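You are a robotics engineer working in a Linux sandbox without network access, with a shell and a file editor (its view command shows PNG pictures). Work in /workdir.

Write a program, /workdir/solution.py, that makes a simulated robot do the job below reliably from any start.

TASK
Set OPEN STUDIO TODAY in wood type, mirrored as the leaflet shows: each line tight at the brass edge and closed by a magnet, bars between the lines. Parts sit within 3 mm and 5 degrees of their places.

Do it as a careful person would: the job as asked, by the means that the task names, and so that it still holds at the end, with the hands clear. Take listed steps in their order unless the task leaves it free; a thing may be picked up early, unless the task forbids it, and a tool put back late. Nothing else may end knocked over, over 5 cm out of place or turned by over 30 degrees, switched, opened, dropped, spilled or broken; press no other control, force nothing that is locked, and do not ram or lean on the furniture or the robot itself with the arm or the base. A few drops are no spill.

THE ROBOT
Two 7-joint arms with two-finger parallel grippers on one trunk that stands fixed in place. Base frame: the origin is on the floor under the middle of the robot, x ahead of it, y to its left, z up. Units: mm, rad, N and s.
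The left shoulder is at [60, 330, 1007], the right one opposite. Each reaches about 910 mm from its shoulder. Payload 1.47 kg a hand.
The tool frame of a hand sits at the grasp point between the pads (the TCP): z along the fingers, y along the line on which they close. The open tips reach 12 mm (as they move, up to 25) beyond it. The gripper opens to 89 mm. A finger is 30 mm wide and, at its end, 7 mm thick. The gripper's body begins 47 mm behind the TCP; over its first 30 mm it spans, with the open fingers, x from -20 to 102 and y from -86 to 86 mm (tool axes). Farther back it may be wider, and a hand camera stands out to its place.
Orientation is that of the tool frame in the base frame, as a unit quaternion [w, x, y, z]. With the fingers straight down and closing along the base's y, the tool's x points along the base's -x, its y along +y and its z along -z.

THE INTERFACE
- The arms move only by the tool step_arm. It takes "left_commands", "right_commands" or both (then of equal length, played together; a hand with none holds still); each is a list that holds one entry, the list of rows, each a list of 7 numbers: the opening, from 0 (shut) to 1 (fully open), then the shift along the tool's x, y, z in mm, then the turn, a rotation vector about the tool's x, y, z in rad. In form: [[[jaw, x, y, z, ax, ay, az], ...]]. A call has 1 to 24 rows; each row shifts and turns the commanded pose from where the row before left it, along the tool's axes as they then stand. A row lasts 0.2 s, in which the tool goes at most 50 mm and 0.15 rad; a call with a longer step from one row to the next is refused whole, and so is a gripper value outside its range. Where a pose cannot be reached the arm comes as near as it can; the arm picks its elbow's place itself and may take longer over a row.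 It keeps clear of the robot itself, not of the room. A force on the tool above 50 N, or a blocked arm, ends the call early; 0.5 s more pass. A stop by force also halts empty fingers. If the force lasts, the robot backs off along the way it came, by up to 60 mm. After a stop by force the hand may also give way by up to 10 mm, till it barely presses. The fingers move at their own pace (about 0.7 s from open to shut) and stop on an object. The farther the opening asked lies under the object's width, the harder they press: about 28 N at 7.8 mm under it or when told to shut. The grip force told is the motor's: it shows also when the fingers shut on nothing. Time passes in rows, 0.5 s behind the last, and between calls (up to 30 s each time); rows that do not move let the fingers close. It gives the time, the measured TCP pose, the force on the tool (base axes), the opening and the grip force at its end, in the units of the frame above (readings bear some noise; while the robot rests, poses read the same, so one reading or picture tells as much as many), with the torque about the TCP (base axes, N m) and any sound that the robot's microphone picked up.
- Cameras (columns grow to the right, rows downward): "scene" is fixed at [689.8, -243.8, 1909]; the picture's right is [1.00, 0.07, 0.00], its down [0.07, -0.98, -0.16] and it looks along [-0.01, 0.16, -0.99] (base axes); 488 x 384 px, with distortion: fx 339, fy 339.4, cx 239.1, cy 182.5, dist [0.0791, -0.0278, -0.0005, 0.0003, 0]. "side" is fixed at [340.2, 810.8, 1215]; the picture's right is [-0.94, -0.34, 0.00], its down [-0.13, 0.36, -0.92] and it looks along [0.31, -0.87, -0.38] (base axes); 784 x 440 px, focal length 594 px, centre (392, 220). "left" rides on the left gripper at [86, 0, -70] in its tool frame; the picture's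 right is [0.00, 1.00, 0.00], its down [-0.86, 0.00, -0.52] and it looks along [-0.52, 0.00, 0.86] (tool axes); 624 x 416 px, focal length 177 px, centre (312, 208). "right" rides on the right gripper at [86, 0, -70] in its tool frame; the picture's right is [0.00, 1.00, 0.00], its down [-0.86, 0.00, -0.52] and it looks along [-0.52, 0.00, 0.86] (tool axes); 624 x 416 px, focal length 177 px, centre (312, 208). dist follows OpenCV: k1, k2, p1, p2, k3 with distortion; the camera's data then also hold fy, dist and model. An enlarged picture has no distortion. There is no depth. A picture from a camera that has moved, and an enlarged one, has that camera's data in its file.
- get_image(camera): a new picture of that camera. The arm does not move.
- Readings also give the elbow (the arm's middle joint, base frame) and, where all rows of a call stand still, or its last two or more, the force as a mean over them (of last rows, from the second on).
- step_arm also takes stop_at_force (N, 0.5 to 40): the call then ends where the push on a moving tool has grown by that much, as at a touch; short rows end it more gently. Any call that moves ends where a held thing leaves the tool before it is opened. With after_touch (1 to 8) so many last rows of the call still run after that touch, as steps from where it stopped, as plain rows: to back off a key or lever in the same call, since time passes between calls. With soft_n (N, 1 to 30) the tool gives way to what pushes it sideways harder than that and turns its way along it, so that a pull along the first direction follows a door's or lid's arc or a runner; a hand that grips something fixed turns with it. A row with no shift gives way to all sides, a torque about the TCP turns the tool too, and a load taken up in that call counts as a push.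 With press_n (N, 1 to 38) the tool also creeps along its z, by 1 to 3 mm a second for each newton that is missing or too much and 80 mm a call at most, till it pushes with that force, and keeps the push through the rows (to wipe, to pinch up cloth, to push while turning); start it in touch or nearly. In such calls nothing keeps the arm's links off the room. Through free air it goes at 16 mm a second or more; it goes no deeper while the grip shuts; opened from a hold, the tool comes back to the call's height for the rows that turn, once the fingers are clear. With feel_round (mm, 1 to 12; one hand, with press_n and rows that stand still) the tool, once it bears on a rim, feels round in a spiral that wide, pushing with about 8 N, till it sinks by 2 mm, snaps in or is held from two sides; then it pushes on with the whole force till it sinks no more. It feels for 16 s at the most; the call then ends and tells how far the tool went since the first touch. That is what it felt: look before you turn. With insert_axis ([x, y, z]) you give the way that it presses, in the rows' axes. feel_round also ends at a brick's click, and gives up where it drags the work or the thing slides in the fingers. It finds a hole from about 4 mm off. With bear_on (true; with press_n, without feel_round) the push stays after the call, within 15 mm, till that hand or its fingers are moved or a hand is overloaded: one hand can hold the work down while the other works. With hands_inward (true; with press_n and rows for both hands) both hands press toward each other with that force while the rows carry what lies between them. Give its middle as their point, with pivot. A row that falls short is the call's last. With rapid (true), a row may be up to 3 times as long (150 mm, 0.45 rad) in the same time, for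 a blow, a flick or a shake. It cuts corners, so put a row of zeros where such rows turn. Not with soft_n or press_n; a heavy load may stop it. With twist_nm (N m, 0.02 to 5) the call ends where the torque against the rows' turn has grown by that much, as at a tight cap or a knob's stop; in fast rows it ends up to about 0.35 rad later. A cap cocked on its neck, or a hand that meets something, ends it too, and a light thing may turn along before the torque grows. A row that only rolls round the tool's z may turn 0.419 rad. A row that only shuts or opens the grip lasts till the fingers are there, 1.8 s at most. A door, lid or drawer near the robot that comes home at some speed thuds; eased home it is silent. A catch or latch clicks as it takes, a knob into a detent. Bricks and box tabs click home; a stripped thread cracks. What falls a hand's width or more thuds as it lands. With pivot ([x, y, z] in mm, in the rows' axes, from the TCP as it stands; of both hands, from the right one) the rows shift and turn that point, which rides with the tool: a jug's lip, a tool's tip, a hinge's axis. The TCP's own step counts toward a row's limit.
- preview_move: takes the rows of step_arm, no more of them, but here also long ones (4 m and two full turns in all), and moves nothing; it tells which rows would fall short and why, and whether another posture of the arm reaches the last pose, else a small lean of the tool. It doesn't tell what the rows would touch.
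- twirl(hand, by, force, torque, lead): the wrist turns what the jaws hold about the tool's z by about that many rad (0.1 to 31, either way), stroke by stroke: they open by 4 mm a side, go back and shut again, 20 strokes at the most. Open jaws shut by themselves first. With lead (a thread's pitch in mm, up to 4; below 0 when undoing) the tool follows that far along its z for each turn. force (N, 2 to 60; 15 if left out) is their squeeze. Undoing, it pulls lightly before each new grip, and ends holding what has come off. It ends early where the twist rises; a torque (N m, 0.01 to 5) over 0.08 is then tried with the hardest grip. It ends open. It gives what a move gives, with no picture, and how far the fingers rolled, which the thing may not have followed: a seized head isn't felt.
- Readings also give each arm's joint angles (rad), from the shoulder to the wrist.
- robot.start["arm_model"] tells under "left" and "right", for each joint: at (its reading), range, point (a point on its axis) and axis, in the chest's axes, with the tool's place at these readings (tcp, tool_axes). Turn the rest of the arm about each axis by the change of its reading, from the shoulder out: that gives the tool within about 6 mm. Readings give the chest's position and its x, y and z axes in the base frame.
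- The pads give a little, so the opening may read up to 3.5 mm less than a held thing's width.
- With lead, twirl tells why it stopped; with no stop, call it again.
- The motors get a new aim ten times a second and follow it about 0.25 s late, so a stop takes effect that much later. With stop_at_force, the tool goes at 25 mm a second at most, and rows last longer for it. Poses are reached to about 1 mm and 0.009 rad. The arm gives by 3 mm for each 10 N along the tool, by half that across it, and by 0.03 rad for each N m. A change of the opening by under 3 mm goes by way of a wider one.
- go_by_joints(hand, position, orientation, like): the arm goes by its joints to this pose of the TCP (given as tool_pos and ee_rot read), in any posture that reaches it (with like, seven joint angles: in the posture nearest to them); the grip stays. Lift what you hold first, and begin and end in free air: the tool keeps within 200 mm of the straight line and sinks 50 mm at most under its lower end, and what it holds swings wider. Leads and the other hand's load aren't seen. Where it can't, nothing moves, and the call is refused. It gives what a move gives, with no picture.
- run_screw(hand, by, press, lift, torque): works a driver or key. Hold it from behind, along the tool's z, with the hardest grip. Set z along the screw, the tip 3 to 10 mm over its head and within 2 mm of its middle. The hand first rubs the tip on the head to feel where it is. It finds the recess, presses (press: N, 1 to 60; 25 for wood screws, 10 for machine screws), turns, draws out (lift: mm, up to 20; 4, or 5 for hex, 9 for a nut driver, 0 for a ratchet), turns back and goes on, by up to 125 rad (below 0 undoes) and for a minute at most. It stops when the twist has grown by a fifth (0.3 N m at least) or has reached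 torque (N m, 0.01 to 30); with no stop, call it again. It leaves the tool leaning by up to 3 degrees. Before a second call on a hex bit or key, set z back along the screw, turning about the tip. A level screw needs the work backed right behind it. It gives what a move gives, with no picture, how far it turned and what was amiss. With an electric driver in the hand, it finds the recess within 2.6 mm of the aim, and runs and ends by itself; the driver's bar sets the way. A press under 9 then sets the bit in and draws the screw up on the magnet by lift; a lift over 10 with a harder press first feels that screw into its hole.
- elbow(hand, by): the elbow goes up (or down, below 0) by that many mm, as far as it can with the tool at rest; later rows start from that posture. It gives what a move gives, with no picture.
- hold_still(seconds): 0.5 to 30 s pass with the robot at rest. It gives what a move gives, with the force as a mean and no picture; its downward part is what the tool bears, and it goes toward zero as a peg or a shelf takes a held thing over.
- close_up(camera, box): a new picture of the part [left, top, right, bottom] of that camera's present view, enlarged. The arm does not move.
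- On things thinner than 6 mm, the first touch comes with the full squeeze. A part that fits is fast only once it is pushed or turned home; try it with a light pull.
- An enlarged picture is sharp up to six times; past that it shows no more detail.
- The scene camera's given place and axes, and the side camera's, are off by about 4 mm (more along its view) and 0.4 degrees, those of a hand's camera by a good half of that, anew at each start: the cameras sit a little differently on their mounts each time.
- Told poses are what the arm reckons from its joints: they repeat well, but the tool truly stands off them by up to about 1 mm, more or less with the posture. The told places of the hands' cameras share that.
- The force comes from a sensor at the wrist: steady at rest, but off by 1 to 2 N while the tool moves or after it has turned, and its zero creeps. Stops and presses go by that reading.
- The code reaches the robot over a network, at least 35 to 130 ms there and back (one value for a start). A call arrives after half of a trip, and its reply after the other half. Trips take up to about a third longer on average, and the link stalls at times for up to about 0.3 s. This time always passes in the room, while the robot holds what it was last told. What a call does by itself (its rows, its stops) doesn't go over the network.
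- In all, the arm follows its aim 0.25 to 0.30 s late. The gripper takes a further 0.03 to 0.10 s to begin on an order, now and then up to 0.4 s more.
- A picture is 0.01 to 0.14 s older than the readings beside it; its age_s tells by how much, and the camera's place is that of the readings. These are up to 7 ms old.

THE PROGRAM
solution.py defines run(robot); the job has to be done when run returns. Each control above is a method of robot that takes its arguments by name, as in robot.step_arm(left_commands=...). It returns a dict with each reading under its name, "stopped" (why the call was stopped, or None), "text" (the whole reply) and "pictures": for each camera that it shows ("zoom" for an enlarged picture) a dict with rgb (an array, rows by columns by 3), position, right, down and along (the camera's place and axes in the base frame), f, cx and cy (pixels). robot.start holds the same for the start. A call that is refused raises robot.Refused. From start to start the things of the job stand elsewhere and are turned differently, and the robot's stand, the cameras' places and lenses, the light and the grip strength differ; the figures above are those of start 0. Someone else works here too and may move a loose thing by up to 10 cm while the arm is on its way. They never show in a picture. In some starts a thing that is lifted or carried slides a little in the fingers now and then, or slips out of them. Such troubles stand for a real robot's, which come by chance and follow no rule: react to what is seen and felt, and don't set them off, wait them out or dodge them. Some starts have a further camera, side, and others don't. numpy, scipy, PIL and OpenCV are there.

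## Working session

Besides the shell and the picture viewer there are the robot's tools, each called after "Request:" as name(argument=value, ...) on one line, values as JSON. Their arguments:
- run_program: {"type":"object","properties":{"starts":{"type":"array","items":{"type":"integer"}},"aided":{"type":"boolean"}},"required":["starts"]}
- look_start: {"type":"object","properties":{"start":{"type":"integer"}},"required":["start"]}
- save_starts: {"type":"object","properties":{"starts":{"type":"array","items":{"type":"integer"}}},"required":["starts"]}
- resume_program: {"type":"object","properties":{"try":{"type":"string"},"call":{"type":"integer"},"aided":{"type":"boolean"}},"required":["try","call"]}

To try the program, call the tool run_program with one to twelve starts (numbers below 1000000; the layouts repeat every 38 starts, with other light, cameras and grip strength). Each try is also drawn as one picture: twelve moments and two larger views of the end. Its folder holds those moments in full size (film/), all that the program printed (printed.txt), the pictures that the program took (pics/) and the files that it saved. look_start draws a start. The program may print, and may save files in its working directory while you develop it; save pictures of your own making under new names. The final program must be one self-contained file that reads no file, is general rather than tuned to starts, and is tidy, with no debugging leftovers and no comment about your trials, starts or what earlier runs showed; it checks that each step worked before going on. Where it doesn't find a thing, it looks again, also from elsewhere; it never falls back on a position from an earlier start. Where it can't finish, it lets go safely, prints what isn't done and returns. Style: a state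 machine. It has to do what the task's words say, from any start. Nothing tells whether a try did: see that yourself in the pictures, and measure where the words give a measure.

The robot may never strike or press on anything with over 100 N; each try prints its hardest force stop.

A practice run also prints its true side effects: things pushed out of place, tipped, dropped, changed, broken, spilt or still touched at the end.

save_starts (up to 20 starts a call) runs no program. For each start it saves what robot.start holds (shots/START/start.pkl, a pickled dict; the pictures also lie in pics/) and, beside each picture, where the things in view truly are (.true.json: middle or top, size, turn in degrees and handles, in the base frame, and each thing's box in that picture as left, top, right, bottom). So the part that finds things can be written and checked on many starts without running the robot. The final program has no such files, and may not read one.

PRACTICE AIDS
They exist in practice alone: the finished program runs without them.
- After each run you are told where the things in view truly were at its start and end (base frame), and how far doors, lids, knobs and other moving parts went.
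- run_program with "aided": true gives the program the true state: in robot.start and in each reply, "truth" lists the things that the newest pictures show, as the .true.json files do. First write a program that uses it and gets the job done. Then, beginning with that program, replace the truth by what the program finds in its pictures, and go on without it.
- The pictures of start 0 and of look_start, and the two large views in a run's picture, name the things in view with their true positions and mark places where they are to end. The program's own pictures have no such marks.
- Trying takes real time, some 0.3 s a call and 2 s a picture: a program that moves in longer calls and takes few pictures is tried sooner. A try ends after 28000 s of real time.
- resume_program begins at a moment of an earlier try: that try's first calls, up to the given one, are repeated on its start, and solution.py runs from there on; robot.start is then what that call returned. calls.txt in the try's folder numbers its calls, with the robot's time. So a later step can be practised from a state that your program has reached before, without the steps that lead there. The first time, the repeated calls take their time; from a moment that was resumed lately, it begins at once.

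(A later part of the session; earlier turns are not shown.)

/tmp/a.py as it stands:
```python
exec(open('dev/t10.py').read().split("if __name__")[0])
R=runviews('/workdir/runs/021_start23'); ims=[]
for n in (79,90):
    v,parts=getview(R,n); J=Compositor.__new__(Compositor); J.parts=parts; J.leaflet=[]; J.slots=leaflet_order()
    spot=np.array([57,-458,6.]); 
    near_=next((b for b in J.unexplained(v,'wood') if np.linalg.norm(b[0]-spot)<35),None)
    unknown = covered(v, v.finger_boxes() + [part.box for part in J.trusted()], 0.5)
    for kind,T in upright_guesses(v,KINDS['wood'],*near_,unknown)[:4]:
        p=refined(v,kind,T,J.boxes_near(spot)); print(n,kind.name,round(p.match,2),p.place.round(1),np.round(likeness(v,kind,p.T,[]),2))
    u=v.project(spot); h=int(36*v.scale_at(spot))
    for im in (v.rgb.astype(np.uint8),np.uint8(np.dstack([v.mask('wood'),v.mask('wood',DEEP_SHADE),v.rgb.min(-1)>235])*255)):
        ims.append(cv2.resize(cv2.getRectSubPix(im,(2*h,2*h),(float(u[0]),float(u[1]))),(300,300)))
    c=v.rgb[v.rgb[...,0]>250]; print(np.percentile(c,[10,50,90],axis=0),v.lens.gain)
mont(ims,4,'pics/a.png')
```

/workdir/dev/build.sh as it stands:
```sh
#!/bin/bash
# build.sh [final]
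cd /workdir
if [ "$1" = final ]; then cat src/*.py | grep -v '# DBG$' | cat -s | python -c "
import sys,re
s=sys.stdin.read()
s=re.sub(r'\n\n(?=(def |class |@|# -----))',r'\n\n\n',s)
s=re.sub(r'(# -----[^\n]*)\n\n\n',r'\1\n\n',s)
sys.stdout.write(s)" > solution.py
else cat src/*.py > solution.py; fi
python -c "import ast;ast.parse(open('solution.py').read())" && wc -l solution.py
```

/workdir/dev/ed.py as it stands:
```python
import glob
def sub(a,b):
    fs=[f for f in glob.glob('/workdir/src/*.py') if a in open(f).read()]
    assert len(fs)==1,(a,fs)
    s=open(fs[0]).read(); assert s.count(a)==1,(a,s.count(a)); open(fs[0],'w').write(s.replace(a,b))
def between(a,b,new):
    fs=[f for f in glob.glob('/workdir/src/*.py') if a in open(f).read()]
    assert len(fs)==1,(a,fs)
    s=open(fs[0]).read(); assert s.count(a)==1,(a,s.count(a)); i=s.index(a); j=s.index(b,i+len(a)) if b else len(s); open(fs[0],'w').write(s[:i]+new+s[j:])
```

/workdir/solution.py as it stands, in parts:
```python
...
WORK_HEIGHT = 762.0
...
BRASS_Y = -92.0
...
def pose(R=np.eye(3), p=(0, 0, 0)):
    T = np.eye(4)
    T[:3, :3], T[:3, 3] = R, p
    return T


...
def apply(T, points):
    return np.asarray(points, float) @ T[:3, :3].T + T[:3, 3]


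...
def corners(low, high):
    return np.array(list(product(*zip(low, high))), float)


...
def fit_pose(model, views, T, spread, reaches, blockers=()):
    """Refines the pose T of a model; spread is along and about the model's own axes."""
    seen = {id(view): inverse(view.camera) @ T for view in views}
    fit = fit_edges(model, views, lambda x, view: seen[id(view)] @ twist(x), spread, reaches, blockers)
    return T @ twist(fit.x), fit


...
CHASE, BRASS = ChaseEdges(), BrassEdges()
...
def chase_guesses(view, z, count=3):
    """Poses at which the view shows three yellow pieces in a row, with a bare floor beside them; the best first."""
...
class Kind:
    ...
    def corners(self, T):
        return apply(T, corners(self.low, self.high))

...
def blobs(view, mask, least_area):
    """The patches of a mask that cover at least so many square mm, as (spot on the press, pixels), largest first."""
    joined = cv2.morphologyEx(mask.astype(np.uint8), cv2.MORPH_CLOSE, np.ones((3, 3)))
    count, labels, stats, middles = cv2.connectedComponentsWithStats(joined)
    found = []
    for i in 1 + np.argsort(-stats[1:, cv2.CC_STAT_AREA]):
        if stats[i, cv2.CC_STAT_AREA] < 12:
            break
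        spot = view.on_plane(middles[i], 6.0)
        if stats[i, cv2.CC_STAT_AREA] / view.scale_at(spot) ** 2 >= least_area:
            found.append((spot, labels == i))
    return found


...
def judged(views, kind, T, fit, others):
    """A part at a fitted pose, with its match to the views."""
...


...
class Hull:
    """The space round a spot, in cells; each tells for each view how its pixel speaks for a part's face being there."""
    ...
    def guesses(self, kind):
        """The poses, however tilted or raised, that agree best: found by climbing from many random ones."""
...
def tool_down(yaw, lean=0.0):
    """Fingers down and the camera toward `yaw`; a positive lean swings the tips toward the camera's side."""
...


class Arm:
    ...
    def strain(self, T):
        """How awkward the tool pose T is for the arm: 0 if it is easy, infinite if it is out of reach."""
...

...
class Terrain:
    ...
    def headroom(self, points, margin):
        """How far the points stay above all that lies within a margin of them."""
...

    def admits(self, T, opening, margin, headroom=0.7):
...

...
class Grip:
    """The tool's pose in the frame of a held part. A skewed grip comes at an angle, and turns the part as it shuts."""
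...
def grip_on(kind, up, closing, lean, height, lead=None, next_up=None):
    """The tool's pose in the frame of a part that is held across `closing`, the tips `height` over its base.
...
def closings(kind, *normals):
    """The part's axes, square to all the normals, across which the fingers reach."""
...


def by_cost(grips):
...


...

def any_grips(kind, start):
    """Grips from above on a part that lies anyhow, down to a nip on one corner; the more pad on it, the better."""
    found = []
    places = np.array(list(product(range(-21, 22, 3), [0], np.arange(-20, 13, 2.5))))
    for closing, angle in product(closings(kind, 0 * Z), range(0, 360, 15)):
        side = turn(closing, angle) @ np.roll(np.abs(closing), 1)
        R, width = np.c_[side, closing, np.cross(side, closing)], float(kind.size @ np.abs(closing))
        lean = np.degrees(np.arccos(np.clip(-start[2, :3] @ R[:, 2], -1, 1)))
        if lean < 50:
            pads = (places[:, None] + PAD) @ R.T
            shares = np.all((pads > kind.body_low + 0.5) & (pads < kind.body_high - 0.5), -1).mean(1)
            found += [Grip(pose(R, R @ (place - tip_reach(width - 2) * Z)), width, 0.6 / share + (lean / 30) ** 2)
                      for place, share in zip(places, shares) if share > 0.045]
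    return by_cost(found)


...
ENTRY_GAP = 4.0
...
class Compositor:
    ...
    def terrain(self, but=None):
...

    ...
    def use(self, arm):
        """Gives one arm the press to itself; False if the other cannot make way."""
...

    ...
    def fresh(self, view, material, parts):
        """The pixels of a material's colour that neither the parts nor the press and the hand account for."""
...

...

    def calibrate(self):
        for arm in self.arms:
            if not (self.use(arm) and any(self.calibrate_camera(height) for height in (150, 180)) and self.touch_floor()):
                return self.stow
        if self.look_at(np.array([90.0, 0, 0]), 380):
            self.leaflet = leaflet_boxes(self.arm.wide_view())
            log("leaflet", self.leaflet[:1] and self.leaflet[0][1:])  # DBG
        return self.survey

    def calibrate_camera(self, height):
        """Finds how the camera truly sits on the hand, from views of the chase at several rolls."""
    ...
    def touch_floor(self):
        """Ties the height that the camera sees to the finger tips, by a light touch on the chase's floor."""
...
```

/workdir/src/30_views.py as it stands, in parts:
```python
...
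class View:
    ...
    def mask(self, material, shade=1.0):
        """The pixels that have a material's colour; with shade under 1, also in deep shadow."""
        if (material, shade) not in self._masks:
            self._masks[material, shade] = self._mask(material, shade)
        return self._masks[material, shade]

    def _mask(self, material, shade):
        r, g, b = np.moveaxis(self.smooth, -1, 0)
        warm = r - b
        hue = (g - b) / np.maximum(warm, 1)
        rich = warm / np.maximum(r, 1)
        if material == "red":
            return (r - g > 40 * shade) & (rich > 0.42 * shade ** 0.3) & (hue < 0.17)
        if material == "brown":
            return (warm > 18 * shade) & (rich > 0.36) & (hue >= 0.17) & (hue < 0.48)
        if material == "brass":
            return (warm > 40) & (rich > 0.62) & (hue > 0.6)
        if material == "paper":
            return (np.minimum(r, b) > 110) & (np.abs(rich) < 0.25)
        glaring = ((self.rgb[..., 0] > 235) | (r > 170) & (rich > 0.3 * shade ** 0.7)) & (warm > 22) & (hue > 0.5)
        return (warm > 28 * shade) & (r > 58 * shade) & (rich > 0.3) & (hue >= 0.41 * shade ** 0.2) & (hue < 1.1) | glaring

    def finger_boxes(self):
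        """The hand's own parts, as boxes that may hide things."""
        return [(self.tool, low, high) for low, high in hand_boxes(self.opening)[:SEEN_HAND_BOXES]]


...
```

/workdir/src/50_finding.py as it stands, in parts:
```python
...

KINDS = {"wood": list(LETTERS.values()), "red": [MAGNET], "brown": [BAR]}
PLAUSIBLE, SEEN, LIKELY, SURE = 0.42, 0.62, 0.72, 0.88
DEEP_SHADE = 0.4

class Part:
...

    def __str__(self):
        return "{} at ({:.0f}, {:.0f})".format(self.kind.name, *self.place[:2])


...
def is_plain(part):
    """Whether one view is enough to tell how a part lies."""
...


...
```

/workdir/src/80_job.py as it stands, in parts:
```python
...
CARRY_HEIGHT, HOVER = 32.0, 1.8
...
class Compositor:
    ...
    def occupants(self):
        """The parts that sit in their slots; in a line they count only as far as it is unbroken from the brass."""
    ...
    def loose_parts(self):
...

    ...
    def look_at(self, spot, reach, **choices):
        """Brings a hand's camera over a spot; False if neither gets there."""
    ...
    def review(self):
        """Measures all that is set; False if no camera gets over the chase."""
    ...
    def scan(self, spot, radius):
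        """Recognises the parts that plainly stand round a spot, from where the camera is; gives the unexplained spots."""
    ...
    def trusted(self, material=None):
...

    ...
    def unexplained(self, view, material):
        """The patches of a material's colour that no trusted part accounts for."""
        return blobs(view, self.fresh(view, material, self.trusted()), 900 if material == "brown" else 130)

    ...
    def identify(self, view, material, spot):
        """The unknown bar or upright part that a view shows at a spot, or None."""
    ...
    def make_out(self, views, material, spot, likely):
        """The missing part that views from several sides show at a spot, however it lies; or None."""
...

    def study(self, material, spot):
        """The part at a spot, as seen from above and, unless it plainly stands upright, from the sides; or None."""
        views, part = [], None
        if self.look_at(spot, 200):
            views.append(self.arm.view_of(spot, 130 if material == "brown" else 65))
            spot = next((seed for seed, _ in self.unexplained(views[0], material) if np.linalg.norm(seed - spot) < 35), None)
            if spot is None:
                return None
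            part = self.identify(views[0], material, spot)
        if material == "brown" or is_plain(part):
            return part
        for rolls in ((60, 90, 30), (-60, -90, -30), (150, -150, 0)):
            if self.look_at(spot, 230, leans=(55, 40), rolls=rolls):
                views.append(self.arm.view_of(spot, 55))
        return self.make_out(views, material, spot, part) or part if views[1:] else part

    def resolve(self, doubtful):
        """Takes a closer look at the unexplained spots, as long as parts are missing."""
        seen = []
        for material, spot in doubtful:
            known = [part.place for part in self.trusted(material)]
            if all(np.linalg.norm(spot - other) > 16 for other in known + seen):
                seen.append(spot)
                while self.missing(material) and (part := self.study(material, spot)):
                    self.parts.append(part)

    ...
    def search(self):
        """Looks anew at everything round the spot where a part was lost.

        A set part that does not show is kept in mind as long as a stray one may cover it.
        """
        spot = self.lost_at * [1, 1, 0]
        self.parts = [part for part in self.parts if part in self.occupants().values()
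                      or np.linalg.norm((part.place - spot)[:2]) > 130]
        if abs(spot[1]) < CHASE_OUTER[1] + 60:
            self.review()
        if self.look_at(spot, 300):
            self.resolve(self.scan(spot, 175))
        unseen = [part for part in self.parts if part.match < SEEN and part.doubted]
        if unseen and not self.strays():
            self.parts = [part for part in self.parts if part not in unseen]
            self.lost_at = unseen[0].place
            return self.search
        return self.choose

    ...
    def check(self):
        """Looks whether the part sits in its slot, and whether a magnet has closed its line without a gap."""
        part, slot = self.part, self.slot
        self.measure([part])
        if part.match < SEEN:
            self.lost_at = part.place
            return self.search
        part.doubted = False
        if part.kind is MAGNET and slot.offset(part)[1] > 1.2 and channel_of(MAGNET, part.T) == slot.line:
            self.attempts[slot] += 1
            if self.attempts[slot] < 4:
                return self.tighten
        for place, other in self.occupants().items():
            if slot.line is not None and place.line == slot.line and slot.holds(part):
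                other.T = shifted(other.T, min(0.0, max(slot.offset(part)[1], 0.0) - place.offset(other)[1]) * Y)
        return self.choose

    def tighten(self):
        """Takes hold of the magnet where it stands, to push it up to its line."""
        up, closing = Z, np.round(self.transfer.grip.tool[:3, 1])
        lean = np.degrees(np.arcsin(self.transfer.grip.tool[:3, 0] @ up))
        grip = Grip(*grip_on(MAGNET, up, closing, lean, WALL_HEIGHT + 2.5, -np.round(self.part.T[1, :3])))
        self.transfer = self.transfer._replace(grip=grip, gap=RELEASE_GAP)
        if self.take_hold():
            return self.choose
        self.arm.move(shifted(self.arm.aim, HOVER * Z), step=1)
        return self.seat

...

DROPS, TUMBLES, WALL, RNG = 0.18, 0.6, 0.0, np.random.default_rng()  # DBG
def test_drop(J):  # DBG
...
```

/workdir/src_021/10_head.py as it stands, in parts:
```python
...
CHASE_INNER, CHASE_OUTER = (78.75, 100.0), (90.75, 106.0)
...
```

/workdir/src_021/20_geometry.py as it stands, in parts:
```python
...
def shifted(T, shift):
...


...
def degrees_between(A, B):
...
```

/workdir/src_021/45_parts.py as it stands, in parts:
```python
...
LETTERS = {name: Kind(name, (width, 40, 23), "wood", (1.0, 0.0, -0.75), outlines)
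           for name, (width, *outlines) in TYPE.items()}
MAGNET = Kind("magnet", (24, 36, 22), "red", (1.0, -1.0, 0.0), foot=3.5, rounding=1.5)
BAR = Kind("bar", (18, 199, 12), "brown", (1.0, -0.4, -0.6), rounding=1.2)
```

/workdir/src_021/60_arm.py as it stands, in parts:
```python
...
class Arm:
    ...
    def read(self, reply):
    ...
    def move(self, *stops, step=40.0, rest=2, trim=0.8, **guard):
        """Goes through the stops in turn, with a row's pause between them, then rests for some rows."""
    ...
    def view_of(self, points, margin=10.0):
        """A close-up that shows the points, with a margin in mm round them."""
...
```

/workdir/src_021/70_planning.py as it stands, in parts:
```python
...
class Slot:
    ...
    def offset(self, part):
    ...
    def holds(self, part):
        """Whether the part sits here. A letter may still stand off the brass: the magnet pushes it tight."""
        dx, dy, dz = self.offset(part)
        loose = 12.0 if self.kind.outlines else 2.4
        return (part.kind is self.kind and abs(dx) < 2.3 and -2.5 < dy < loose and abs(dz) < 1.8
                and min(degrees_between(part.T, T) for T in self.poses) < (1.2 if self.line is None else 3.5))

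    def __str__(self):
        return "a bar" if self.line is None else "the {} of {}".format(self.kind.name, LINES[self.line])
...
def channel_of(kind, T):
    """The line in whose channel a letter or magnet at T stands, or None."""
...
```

View /workdir/pics/a.png

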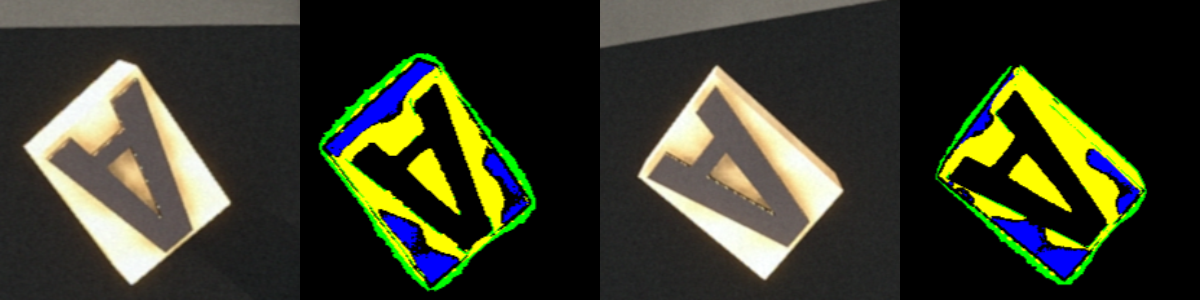

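```bash
cd /workdir; cat > /tmp/e.py <<'E'
exec(open('dev/ed.py').read())
between('''        if material == "red":
            return (r - g''','    def finger_boxes','''        blown = self.rgb[..., 0] > 235
        if material == "red":
            return (r - g > 40 * shade) & (blown | (rich > 0.42 * shade ** 0.3)) & (hue < 0.17)
        if material == "brown":
            return (warm > 18 * shade) & (rich > 0.36) & (hue >= 0.17) & (hue < 0.48)
        if material == "paper":
            return (np.minimum(r, b) > 110) & (np.abs(rich) < 0.25)
        plain = (warm > 28 * shade) & (r > 58 * shade) & (rich > 0.3) & (hue >= 0.41 * shade ** 0.2) & (hue < 1.1)
        glaring = (blown | (r > 170) & (rich > 0.3 * shade ** 0.7)) & (warm > 22) & (hue > 0.5)
        return plain | glaring | blown & (self.rgb[..., 1] > 235) & (shade < 1)

''')
sub('''with shade under 1, also in deep shadow."""''','''with shade under 1, also in deep shadow or white glare."""''')
sub('''KINDS = {"wood": list(LETTERS.values()), "red": [MAGNET], "brown": [BAR]}
''','''KINDS = {"wood": list(LETTERS.values()), "red": [MAGNET], "brown": [BAR]}
LEAST_AREA = {"wood": 130, "red": 70, "brown": 900}
''')
sub('''900 if material == "brown" else 130)''','''LEAST_AREA[material])''')
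between('    def study(self','    def resolve(','''    def study(self, material, spot):
        """The part at a spot, as seen from above and, unless it plainly stands upright, from the sides; or None.

        A magnet that lies foot up may show no red from above.
        """
        views, part = [], None
        if self.look_at(spot, 200):
            views.append(self.arm.view_of(spot, 130 if material == "brown" else 65))
            seeds = [seed for seed, _ in self.unexplained(views[0], material) if np.linalg.norm(seed - spot) < 35]
            if seeds:
                spot, part = seeds[0], self.identify(views[0], material, seeds[0])
            elif material != "red" or any(np.linalg.norm(other.place - spot) < 35 for other in self.trusted(material)):
                return None
        if material == "brown" or is_plain(part):
            return part
        for rolls in ((60, 90, 30), (-60, -90, -30), (150, -150, 0)):
            if self.look_at(spot, 230, leans=(55, 40), rolls=rolls):
                views.append(self.arm.view_of(spot, 55))
        return self.make_out(views, material, spot, part) or part if views[1:] else part

''')
sub('''        self.parts = [part for part in self.parts if part in self.occupants().values()
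                      or np.linalg.norm((part.place - spot)[:2]) > 130]
        if abs(spot[1]) < CHASE_OUTER[1] + 60:
            self.review()
        if self.look_at(spot, 300):
            self.resolve(self.scan(spot, 175))
''','''        forgotten = [part for part in self.loose_parts() if np.linalg.norm((part.place - spot)[:2]) < 130]
        self.parts = [part for part in self.parts if part not in forgotten]
        if abs(spot[1]) < CHASE_OUTER[1] + 60:
            self.review()
        doubtful = self.scan(spot, 175) if self.look_at(spot, 300) else []
        self.resolve(doubtful + [(part.kind.material, part.place) for part in forgotten if not part.upright])
''')
between('''        dx, dy, dz = self.offset(part)''','    def __str__','''        dx, dy, dz = self.offset(part)
        near = abs(dx) < 2.3 and -2.5 < dy < 12 if self.kind.outlines else np.hypot(dx, dy) < 2.5
        return (part.kind is self.kind and near and abs(dz) < 1.8
                and min(degrees_between(part.T, T) for T in self.poses) < (1.2 if self.line is None else 3.5))

''')
sub('''        if part.kind is MAGNET and slot.offset(part)[1] > 1.2 and channel_of(MAGNET, part.T) == slot.line:
''','''        dx, dy, _ = slot.offset(part)
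        if part.kind is MAGNET and (dy > 1.2 or abs(dx) > 1.6) and channel_of(MAGNET, part.T) == slot.line:
''')
sub('''min(0.0, max(slot.offset(part)[1], 0.0) - place''','''min(0.0, max(dy, 0.0) - place''')
sub('''where it stands, to push it up to its line."""''','''where it stands, to bring it to the channel's middle and push it up to its line."""''')
sub('''        self.arm.move(shifted(self.arm.aim, HOVER * Z), step=1)
        return self.seat''','''        self.arm.move(shifted(self.arm.aim, HOVER * Z - 0.7 * self.slot.offset(self.part)[0] * X), step=1)
        return self.seat''')
E
python /tmp/e.py; python /tmp/a.py | head -8; grep -n '"brass"' src/*.py dev/*.py | head
```

```text
79 A 0.92 [  50.5 -454.5   -0.5] [1. 1.]
79 T 0.26 [  47.5 -451.1    0.2] [0.6 1. ]
79 T 0.2 [  51.7 -459.    -1.9] [0.64 1.  ]
79 Y 0.31 [  53.4 -451.2   14.2] [0.52 1.  ]
[[251. 245. 197.]
 [252. 252. 229.]
 [254. 255. 248.]] [1.002 0.989 1.009]
90 A 1.0 [  50.1 -454.9   -0.5] [1. 1.]
```

```bash
cd /workdir; sed -i 's/^DROPS, TUMBLES, WALL, RNG = 0.18/DROPS, TUMBLES, WALL, RNG = 0.0/' src/80_job.py; dev/build.sh final; awk 'length>120 {print FILENAME":"FNR": "length}' solution.py | wc -l; awk 'length>120 {print FNR": "$0}' solution.py
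```

```text
2232 solution.py
20
451:         faces = [((normal * ray).sum(1) > 0) & ~(without_base & (normal[:, 2] < 0)) for normal in (self.first, self.second)]
487:             guesses.append((score[i, j] * bare[cells[..., 0], cells[..., 1]].mean() ** 3, T @ pose(p=(0, 4 - BRASS_Y, 0))))
505:     fits = [fit_pose(CHASE, views, T, (1.5, 1.5, 0.7, 0, 0, 0.004), (1.5, 1.0, 0.7, 0.6, 0.5), blockers) for T in guesses]
564:         faces = [(sign * np.eye(3)[k] * np.prod(np.delete(self.size, k)), list(product(*ticks[:k], [bound[k]], *ticks[k + 1:])))
840:     firm, swung = (judged([view], kind, *fit_pose(kind, [view], T, spread, (5, 3.5, 2.5, 1.5, 1, 0.7, 0.5), others), others)
923:         for count, stride in ((80, 5), (70, 4), (60, 4), (50, 3), (40, 3), (35, 2), (30, 2), (25, 1.5), (20, 1), (20, 1)):
959:     count, labels, stats, _ = cv2.connectedComponentsWithStats(cv2.morphologyEx(paper, cv2.MORPH_CLOSE, np.ones((5, 5))))
1134:         """Takes a share of the gap to the free-standing tool as an error of the reckoned aim; later moves make up for it."""
1361:     for closing, lean, (share, cost) in product(closings(kind, up), range(-50, 51, 10), ((0.25, 0), (0.6, 1), (0.75, 3))):
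1374:     return by_cost(Grip(*grip_on(kind, up, closing, lean * np.sign(np.cross(closing, up) @ next_up), 2.5, next_up=next_up),
1430:         return self.terrain.admits(tool, opening + 3, 2) and self.terrain.headroom(apply(goal, kind.body.points), 4) > -1
1433:         """The cheapest single transfer from the start to one of the goals, or None; choice is a list of grips to use."""
1610:         lag = max([0.0] + [other.offset(part)[1] for other, part in self.occupants().items() if other.line == slot.line])
1695:         """Recognises the parts that plainly stand round a spot, from where the camera is; gives the unexplained spots."""
1758:         hull = Hull(views, material, spot, [self.fresh(view, material, self.parts) for view in views], others, self.terrain())
1816:             for guess in chase_guesses(right.view_of(spot + corners((-160, -160, 0), (160, 160, 0)), 0), WORK_HEIGHT, 4):
1834:             if not (self.use(arm) and any(self.calibrate_camera(height) for height in (150, 180)) and self.touch_floor()):
1858:         T = next((T for lean in (0, 10, 20, 30) for T in [pose(tool_down(0, lean), spot)] if arm.strain(T) < np.inf), None)
1878:             stations = [np.zeros(3)] + [station * [1, 1 + 0.15 * self.surveys, 1] + (-1) ** self.surveys * 50 * X for station in stations]
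1930:         """Plans as (part, planner, transfer) or None: for a wanted part, then to clear room round it, then to drag it."""
```

```bash
cd /workdir; cat > /tmp/e.py <<'E'
exec(open('dev/ed.py').read())
sub('''        faces = [((normal * ray).sum(1) > 0) & ~(without_base & (normal[:, 2] < 0)) for normal in (self.first, self.second)]
''','''        faces = [((normal * ray).sum(1) > 0) & ~(without_base & (normal[:, 2] < 0))
                 for normal in (self.first, self.second)]
''')
sub('''            guesses.append((score[i, j] * bare[cells[..., 0], cells[..., 1]].mean() ** 3, T @ pose(p=(0, 4 - BRASS_Y, 0))))
''','''            bareness = bare[cells[..., 0], cells[..., 1]].mean()
            guesses.append((score[i, j] * bareness ** 3, T @ pose(p=(0, 4 - BRASS_Y, 0))))
''')
sub('''    fits = [fit_pose(CHASE, views, T, (1.5, 1.5, 0.7, 0, 0, 0.004), (1.5, 1.0, 0.7, 0.6, 0.5), blockers) for T in guesses]
''','''    fits = [fit_pose(CHASE, views, T, (1.5, 1.5, 0.7, 0, 0, 0.004), (1.5, 1.0, 0.7, 0.6, 0.5), blockers)
            for T in guesses]
''')
sub('''        faces = [(sign * np.eye(3)[k] * np.prod(np.delete(self.size, k)), list(product(*ticks[:k], [bound[k]], *ticks[k + 1:])))
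''','''        faces = [(sign * np.eye(3)[k] * np.prod(np.delete(self.size, k)),
                  list(product(*ticks[:k], [bound[k]], *ticks[k + 1:])))
''')
sub('''    firm, swung = (judged([view], kind, *fit_pose(kind, [view], T, spread, (5, 3.5, 2.5, 1.5, 1, 0.7, 0.5), others), others)
                   for spread in spreads)
''','''    fits = [fit_pose(kind, [view], T, spread, (5, 3.5, 2.5, 1.5, 1, 0.7, 0.5), others) for spread in spreads]
    firm, swung = (judged([view], kind, *fit, others) for fit in fits)
''')
sub('''        for count, stride in ((80, 5), (70, 4), (60, 4), (50, 3), (40, 3), (35, 2), (30, 2), (25, 1.5), (20, 1), (20, 1)):
''','''        for count, stride in zip((80, 70, 60, 50, 40, 35, 30, 25, 20, 20), (5, 4, 4, 3, 3, 2, 2, 1.5, 1, 1)):
''')
sub('''    count, labels, stats, _ = cv2.connectedComponentsWithStats(cv2.morphologyEx(paper, cv2.MORPH_CLOSE, np.ones((5, 5))))
''','''    paper = cv2.morphologyEx(paper, cv2.MORPH_CLOSE, np.ones((5, 5)))
    count, labels, stats, _ = cv2.connectedComponentsWithStats(paper)
''')
sub('''"""Takes a share of the gap to the free-standing tool as an error of the reckoned aim; later moves make up for it."""''',
'''"""Takes a share of the gap to the free-standing tool as an error of the aim, which later moves make up for."""''')
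sub('''    for closing, lean, (share, cost) in product(closings(kind, up), range(-50, 51, 10), ((0.25, 0), (0.6, 1), (0.75, 3))):
''','''    heights = ((0.25, 0), (0.6, 1), (0.75, 3))
    for closing, lean, (share, cost) in product(closings(kind, up), range(-50, 51, 10), heights):
''')
between('''    return by_cost(Grip(*grip_on(kind, up, closing, lean * np.sign(''','def any_grips','''    found = []
    for closing, lean in product(closings(kind, up, next_up), (20, 25, 30, 50, 55, 60)):
        sense = np.sign(np.cross(closing, up) @ next_up)
        found.append(Grip(*grip_on(kind, up, closing, sense * lean, 2.5, next_up=next_up), abs(lean - 40) / 10))
    return by_cost(found)


''')
sub('''        return self.terrain.admits(tool, opening + 3, 2) and self.terrain.headroom(apply(goal, kind.body.points), 4) > -1
''','''        fits = self.terrain.headroom(apply(goal, kind.body.points), 4) > -1
        return fits and self.terrain.admits(tool, opening + 3, 2)
''')
sub('''"""The cheapest single transfer from the start to one of the goals, or None; choice is a list of grips to use."""''','''"""The cheapest single transfer from the start to one of the goals, or None; choice lists the grips to use."""''')
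sub('''        lag = max([0.0] + [other.offset(part)[1] for other, part in self.occupants().items() if other.line == slot.line])
        return [shifted(T, (ENTRY_GAP + lag) * Y) for T in slot.poses]
''','''        lags = [other.offset(part)[1] for other, part in self.occupants().items() if other.line == slot.line]
        return [shifted(T, (ENTRY_GAP + max([0.0] + lags)) * Y) for T in slot.poses]
''')
sub('''"""Recognises the parts that plainly stand round a spot, from where the camera is; gives the unexplained spots."""''','''"""Recognises the parts that plainly stand round a spot, from where the camera is; gives the doubtful spots."""''')
sub('''        hull = Hull(views, material, spot, [self.fresh(view, material, self.parts) for view in views], others, self.terrain())
''','''        fresh = [self.fresh(view, material, self.parts) for view in views]
        hull = Hull(views, material, spot, fresh, others, self.terrain())
''')
sub('''            for guess in chase_guesses(right.view_of(spot + corners((-160, -160, 0), (160, 160, 0)), 0), WORK_HEIGHT, 4):
''','''            overview = right.view_of(spot + corners((-160, -160, 0), (160, 160, 0)), 0)
            for guess in chase_guesses(overview, WORK_HEIGHT, 4):
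''')
sub('''    def calibrate(self):
        for arm in self.arms:
            if not (self.use(arm) and any(self.calibrate_camera(height) for height in (150, 180)) and self.touch_floor()):
''','''    def calibrate(self):
        """Calibrates both hands' cameras on the chase, and notes where the leaflet stands."""
        for arm in self.arms:
            if not (self.use(arm) and any(map(self.calibrate_camera, (150, 180))) and self.touch_floor()):
''')
sub('''        T = next((T for lean in (0, 10, 20, 30) for T in [pose(tool_down(0, lean), spot)] if arm.strain(T) < np.inf), None)
''','''        poses = (pose(tool_down(0, lean), spot) for lean in (0, 10, 20, 30))
        T = next((T for T in poses if arm.strain(T) < np.inf), None)
''')
sub('''            stations = [np.zeros(3)] + [station * [1, 1 + 0.15 * self.surveys, 1] + (-1) ** self.surveys * 50 * X for station in stations]
''','''            stretch, shift = [1, 1 + 0.15 * self.surveys, 1], (-1) ** self.surveys * 50 * X
            stations = [np.zeros(3)] + [station * stretch + shift for station in stations]
''')
sub('''"""Plans as (part, planner, transfer) or None: for a wanted part, then to clear room round it, then to drag it."""''','''"""Plans as (part, planner, transfer) or None: to take a wanted part, to clear room round it, to drag it."""''')
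E
python /tmp/e.py; dev/build.sh final; awk 'length>120 {print FNR": "$0}' solution.py
cat > dev/unused.py <<'E'
import ast,re,collections,builtins,symtable
s=open('solution.py').read(); t=ast.parse(s)
words=collections.Counter(re.findall(r'[A-Za-z_]\w*',re.sub(r'"""[\s\S]*?"""','',s)))
for n in ast.walk(t):
    if isinstance(n,(ast.FunctionDef,ast.ClassDef)) and words[n.name]<2 and not n.name.startswith('__'): print('unused def',n.name)
    if isinstance(n,ast.Attribute) and isinstance(n.ctx,ast.Store) and not any(isinstance(m,ast.Attribute) and m.attr==n.attr and isinstance(m.ctx,ast.Load) for m in ast.walk(t)): print('unused attr',n.attr)
    if isinstance(n,ast.FunctionDef):
        st={m.id for m in ast.walk(n) if isinstance(m,ast.Name) and isinstance(m.ctx,ast.Store)}|{a.arg for a in n.args.args}
        ld={m.id for m in ast.walk(n) if isinstance(m,ast.Name) and isinstance(m.ctx,ast.Load)}
        if st-ld-{'_','self'}: print('unused local',n.name,st-ld-{'_','self'})
top=symtable.symtable(s,'s','exec'); G={x.get_name() for x in top.get_symbols() if x.is_assigned() or x.is_imported()}
for g in G:
    if words[g]<2: print('unused global',g)
def walk(tb):
    for x in tb.get_symbols():
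        if x.is_global() and x.is_referenced() and x.get_name() not in G and not hasattr(builtins,x.get_name()): print('undefined',tb.get_name(),x.get_name())
    for c in tb.get_children(): walk(c)
walk(top)
E
python dev/unused.py; dev/build.sh; python dev/t14.py 'range(0,6)' 2>&1 | tail -8 | cut -c1-200
```

```text
2246 solution.py
unused local blobs {'count'}
unused def run
unused local edges {'view'}
unused local edges {'view'}
unused global run
2318 solution.py
Counter({'plan0': 6})
```

```bash
cd /workdir; python - <<'E'
exec(open('dev/ed.py').read())
sub('''    count, labels, stats, middles = cv2''','''    _, labels, stats, middles = cv2''')
E
dev/build.sh; grep -n "^DROPS" solution.py
```

```text
2318 solution.py
2280:DROPS, TUMBLES, WALL, RNG = 0.0, 0.6, 0.0, np.random.default_rng()  # DBG
```

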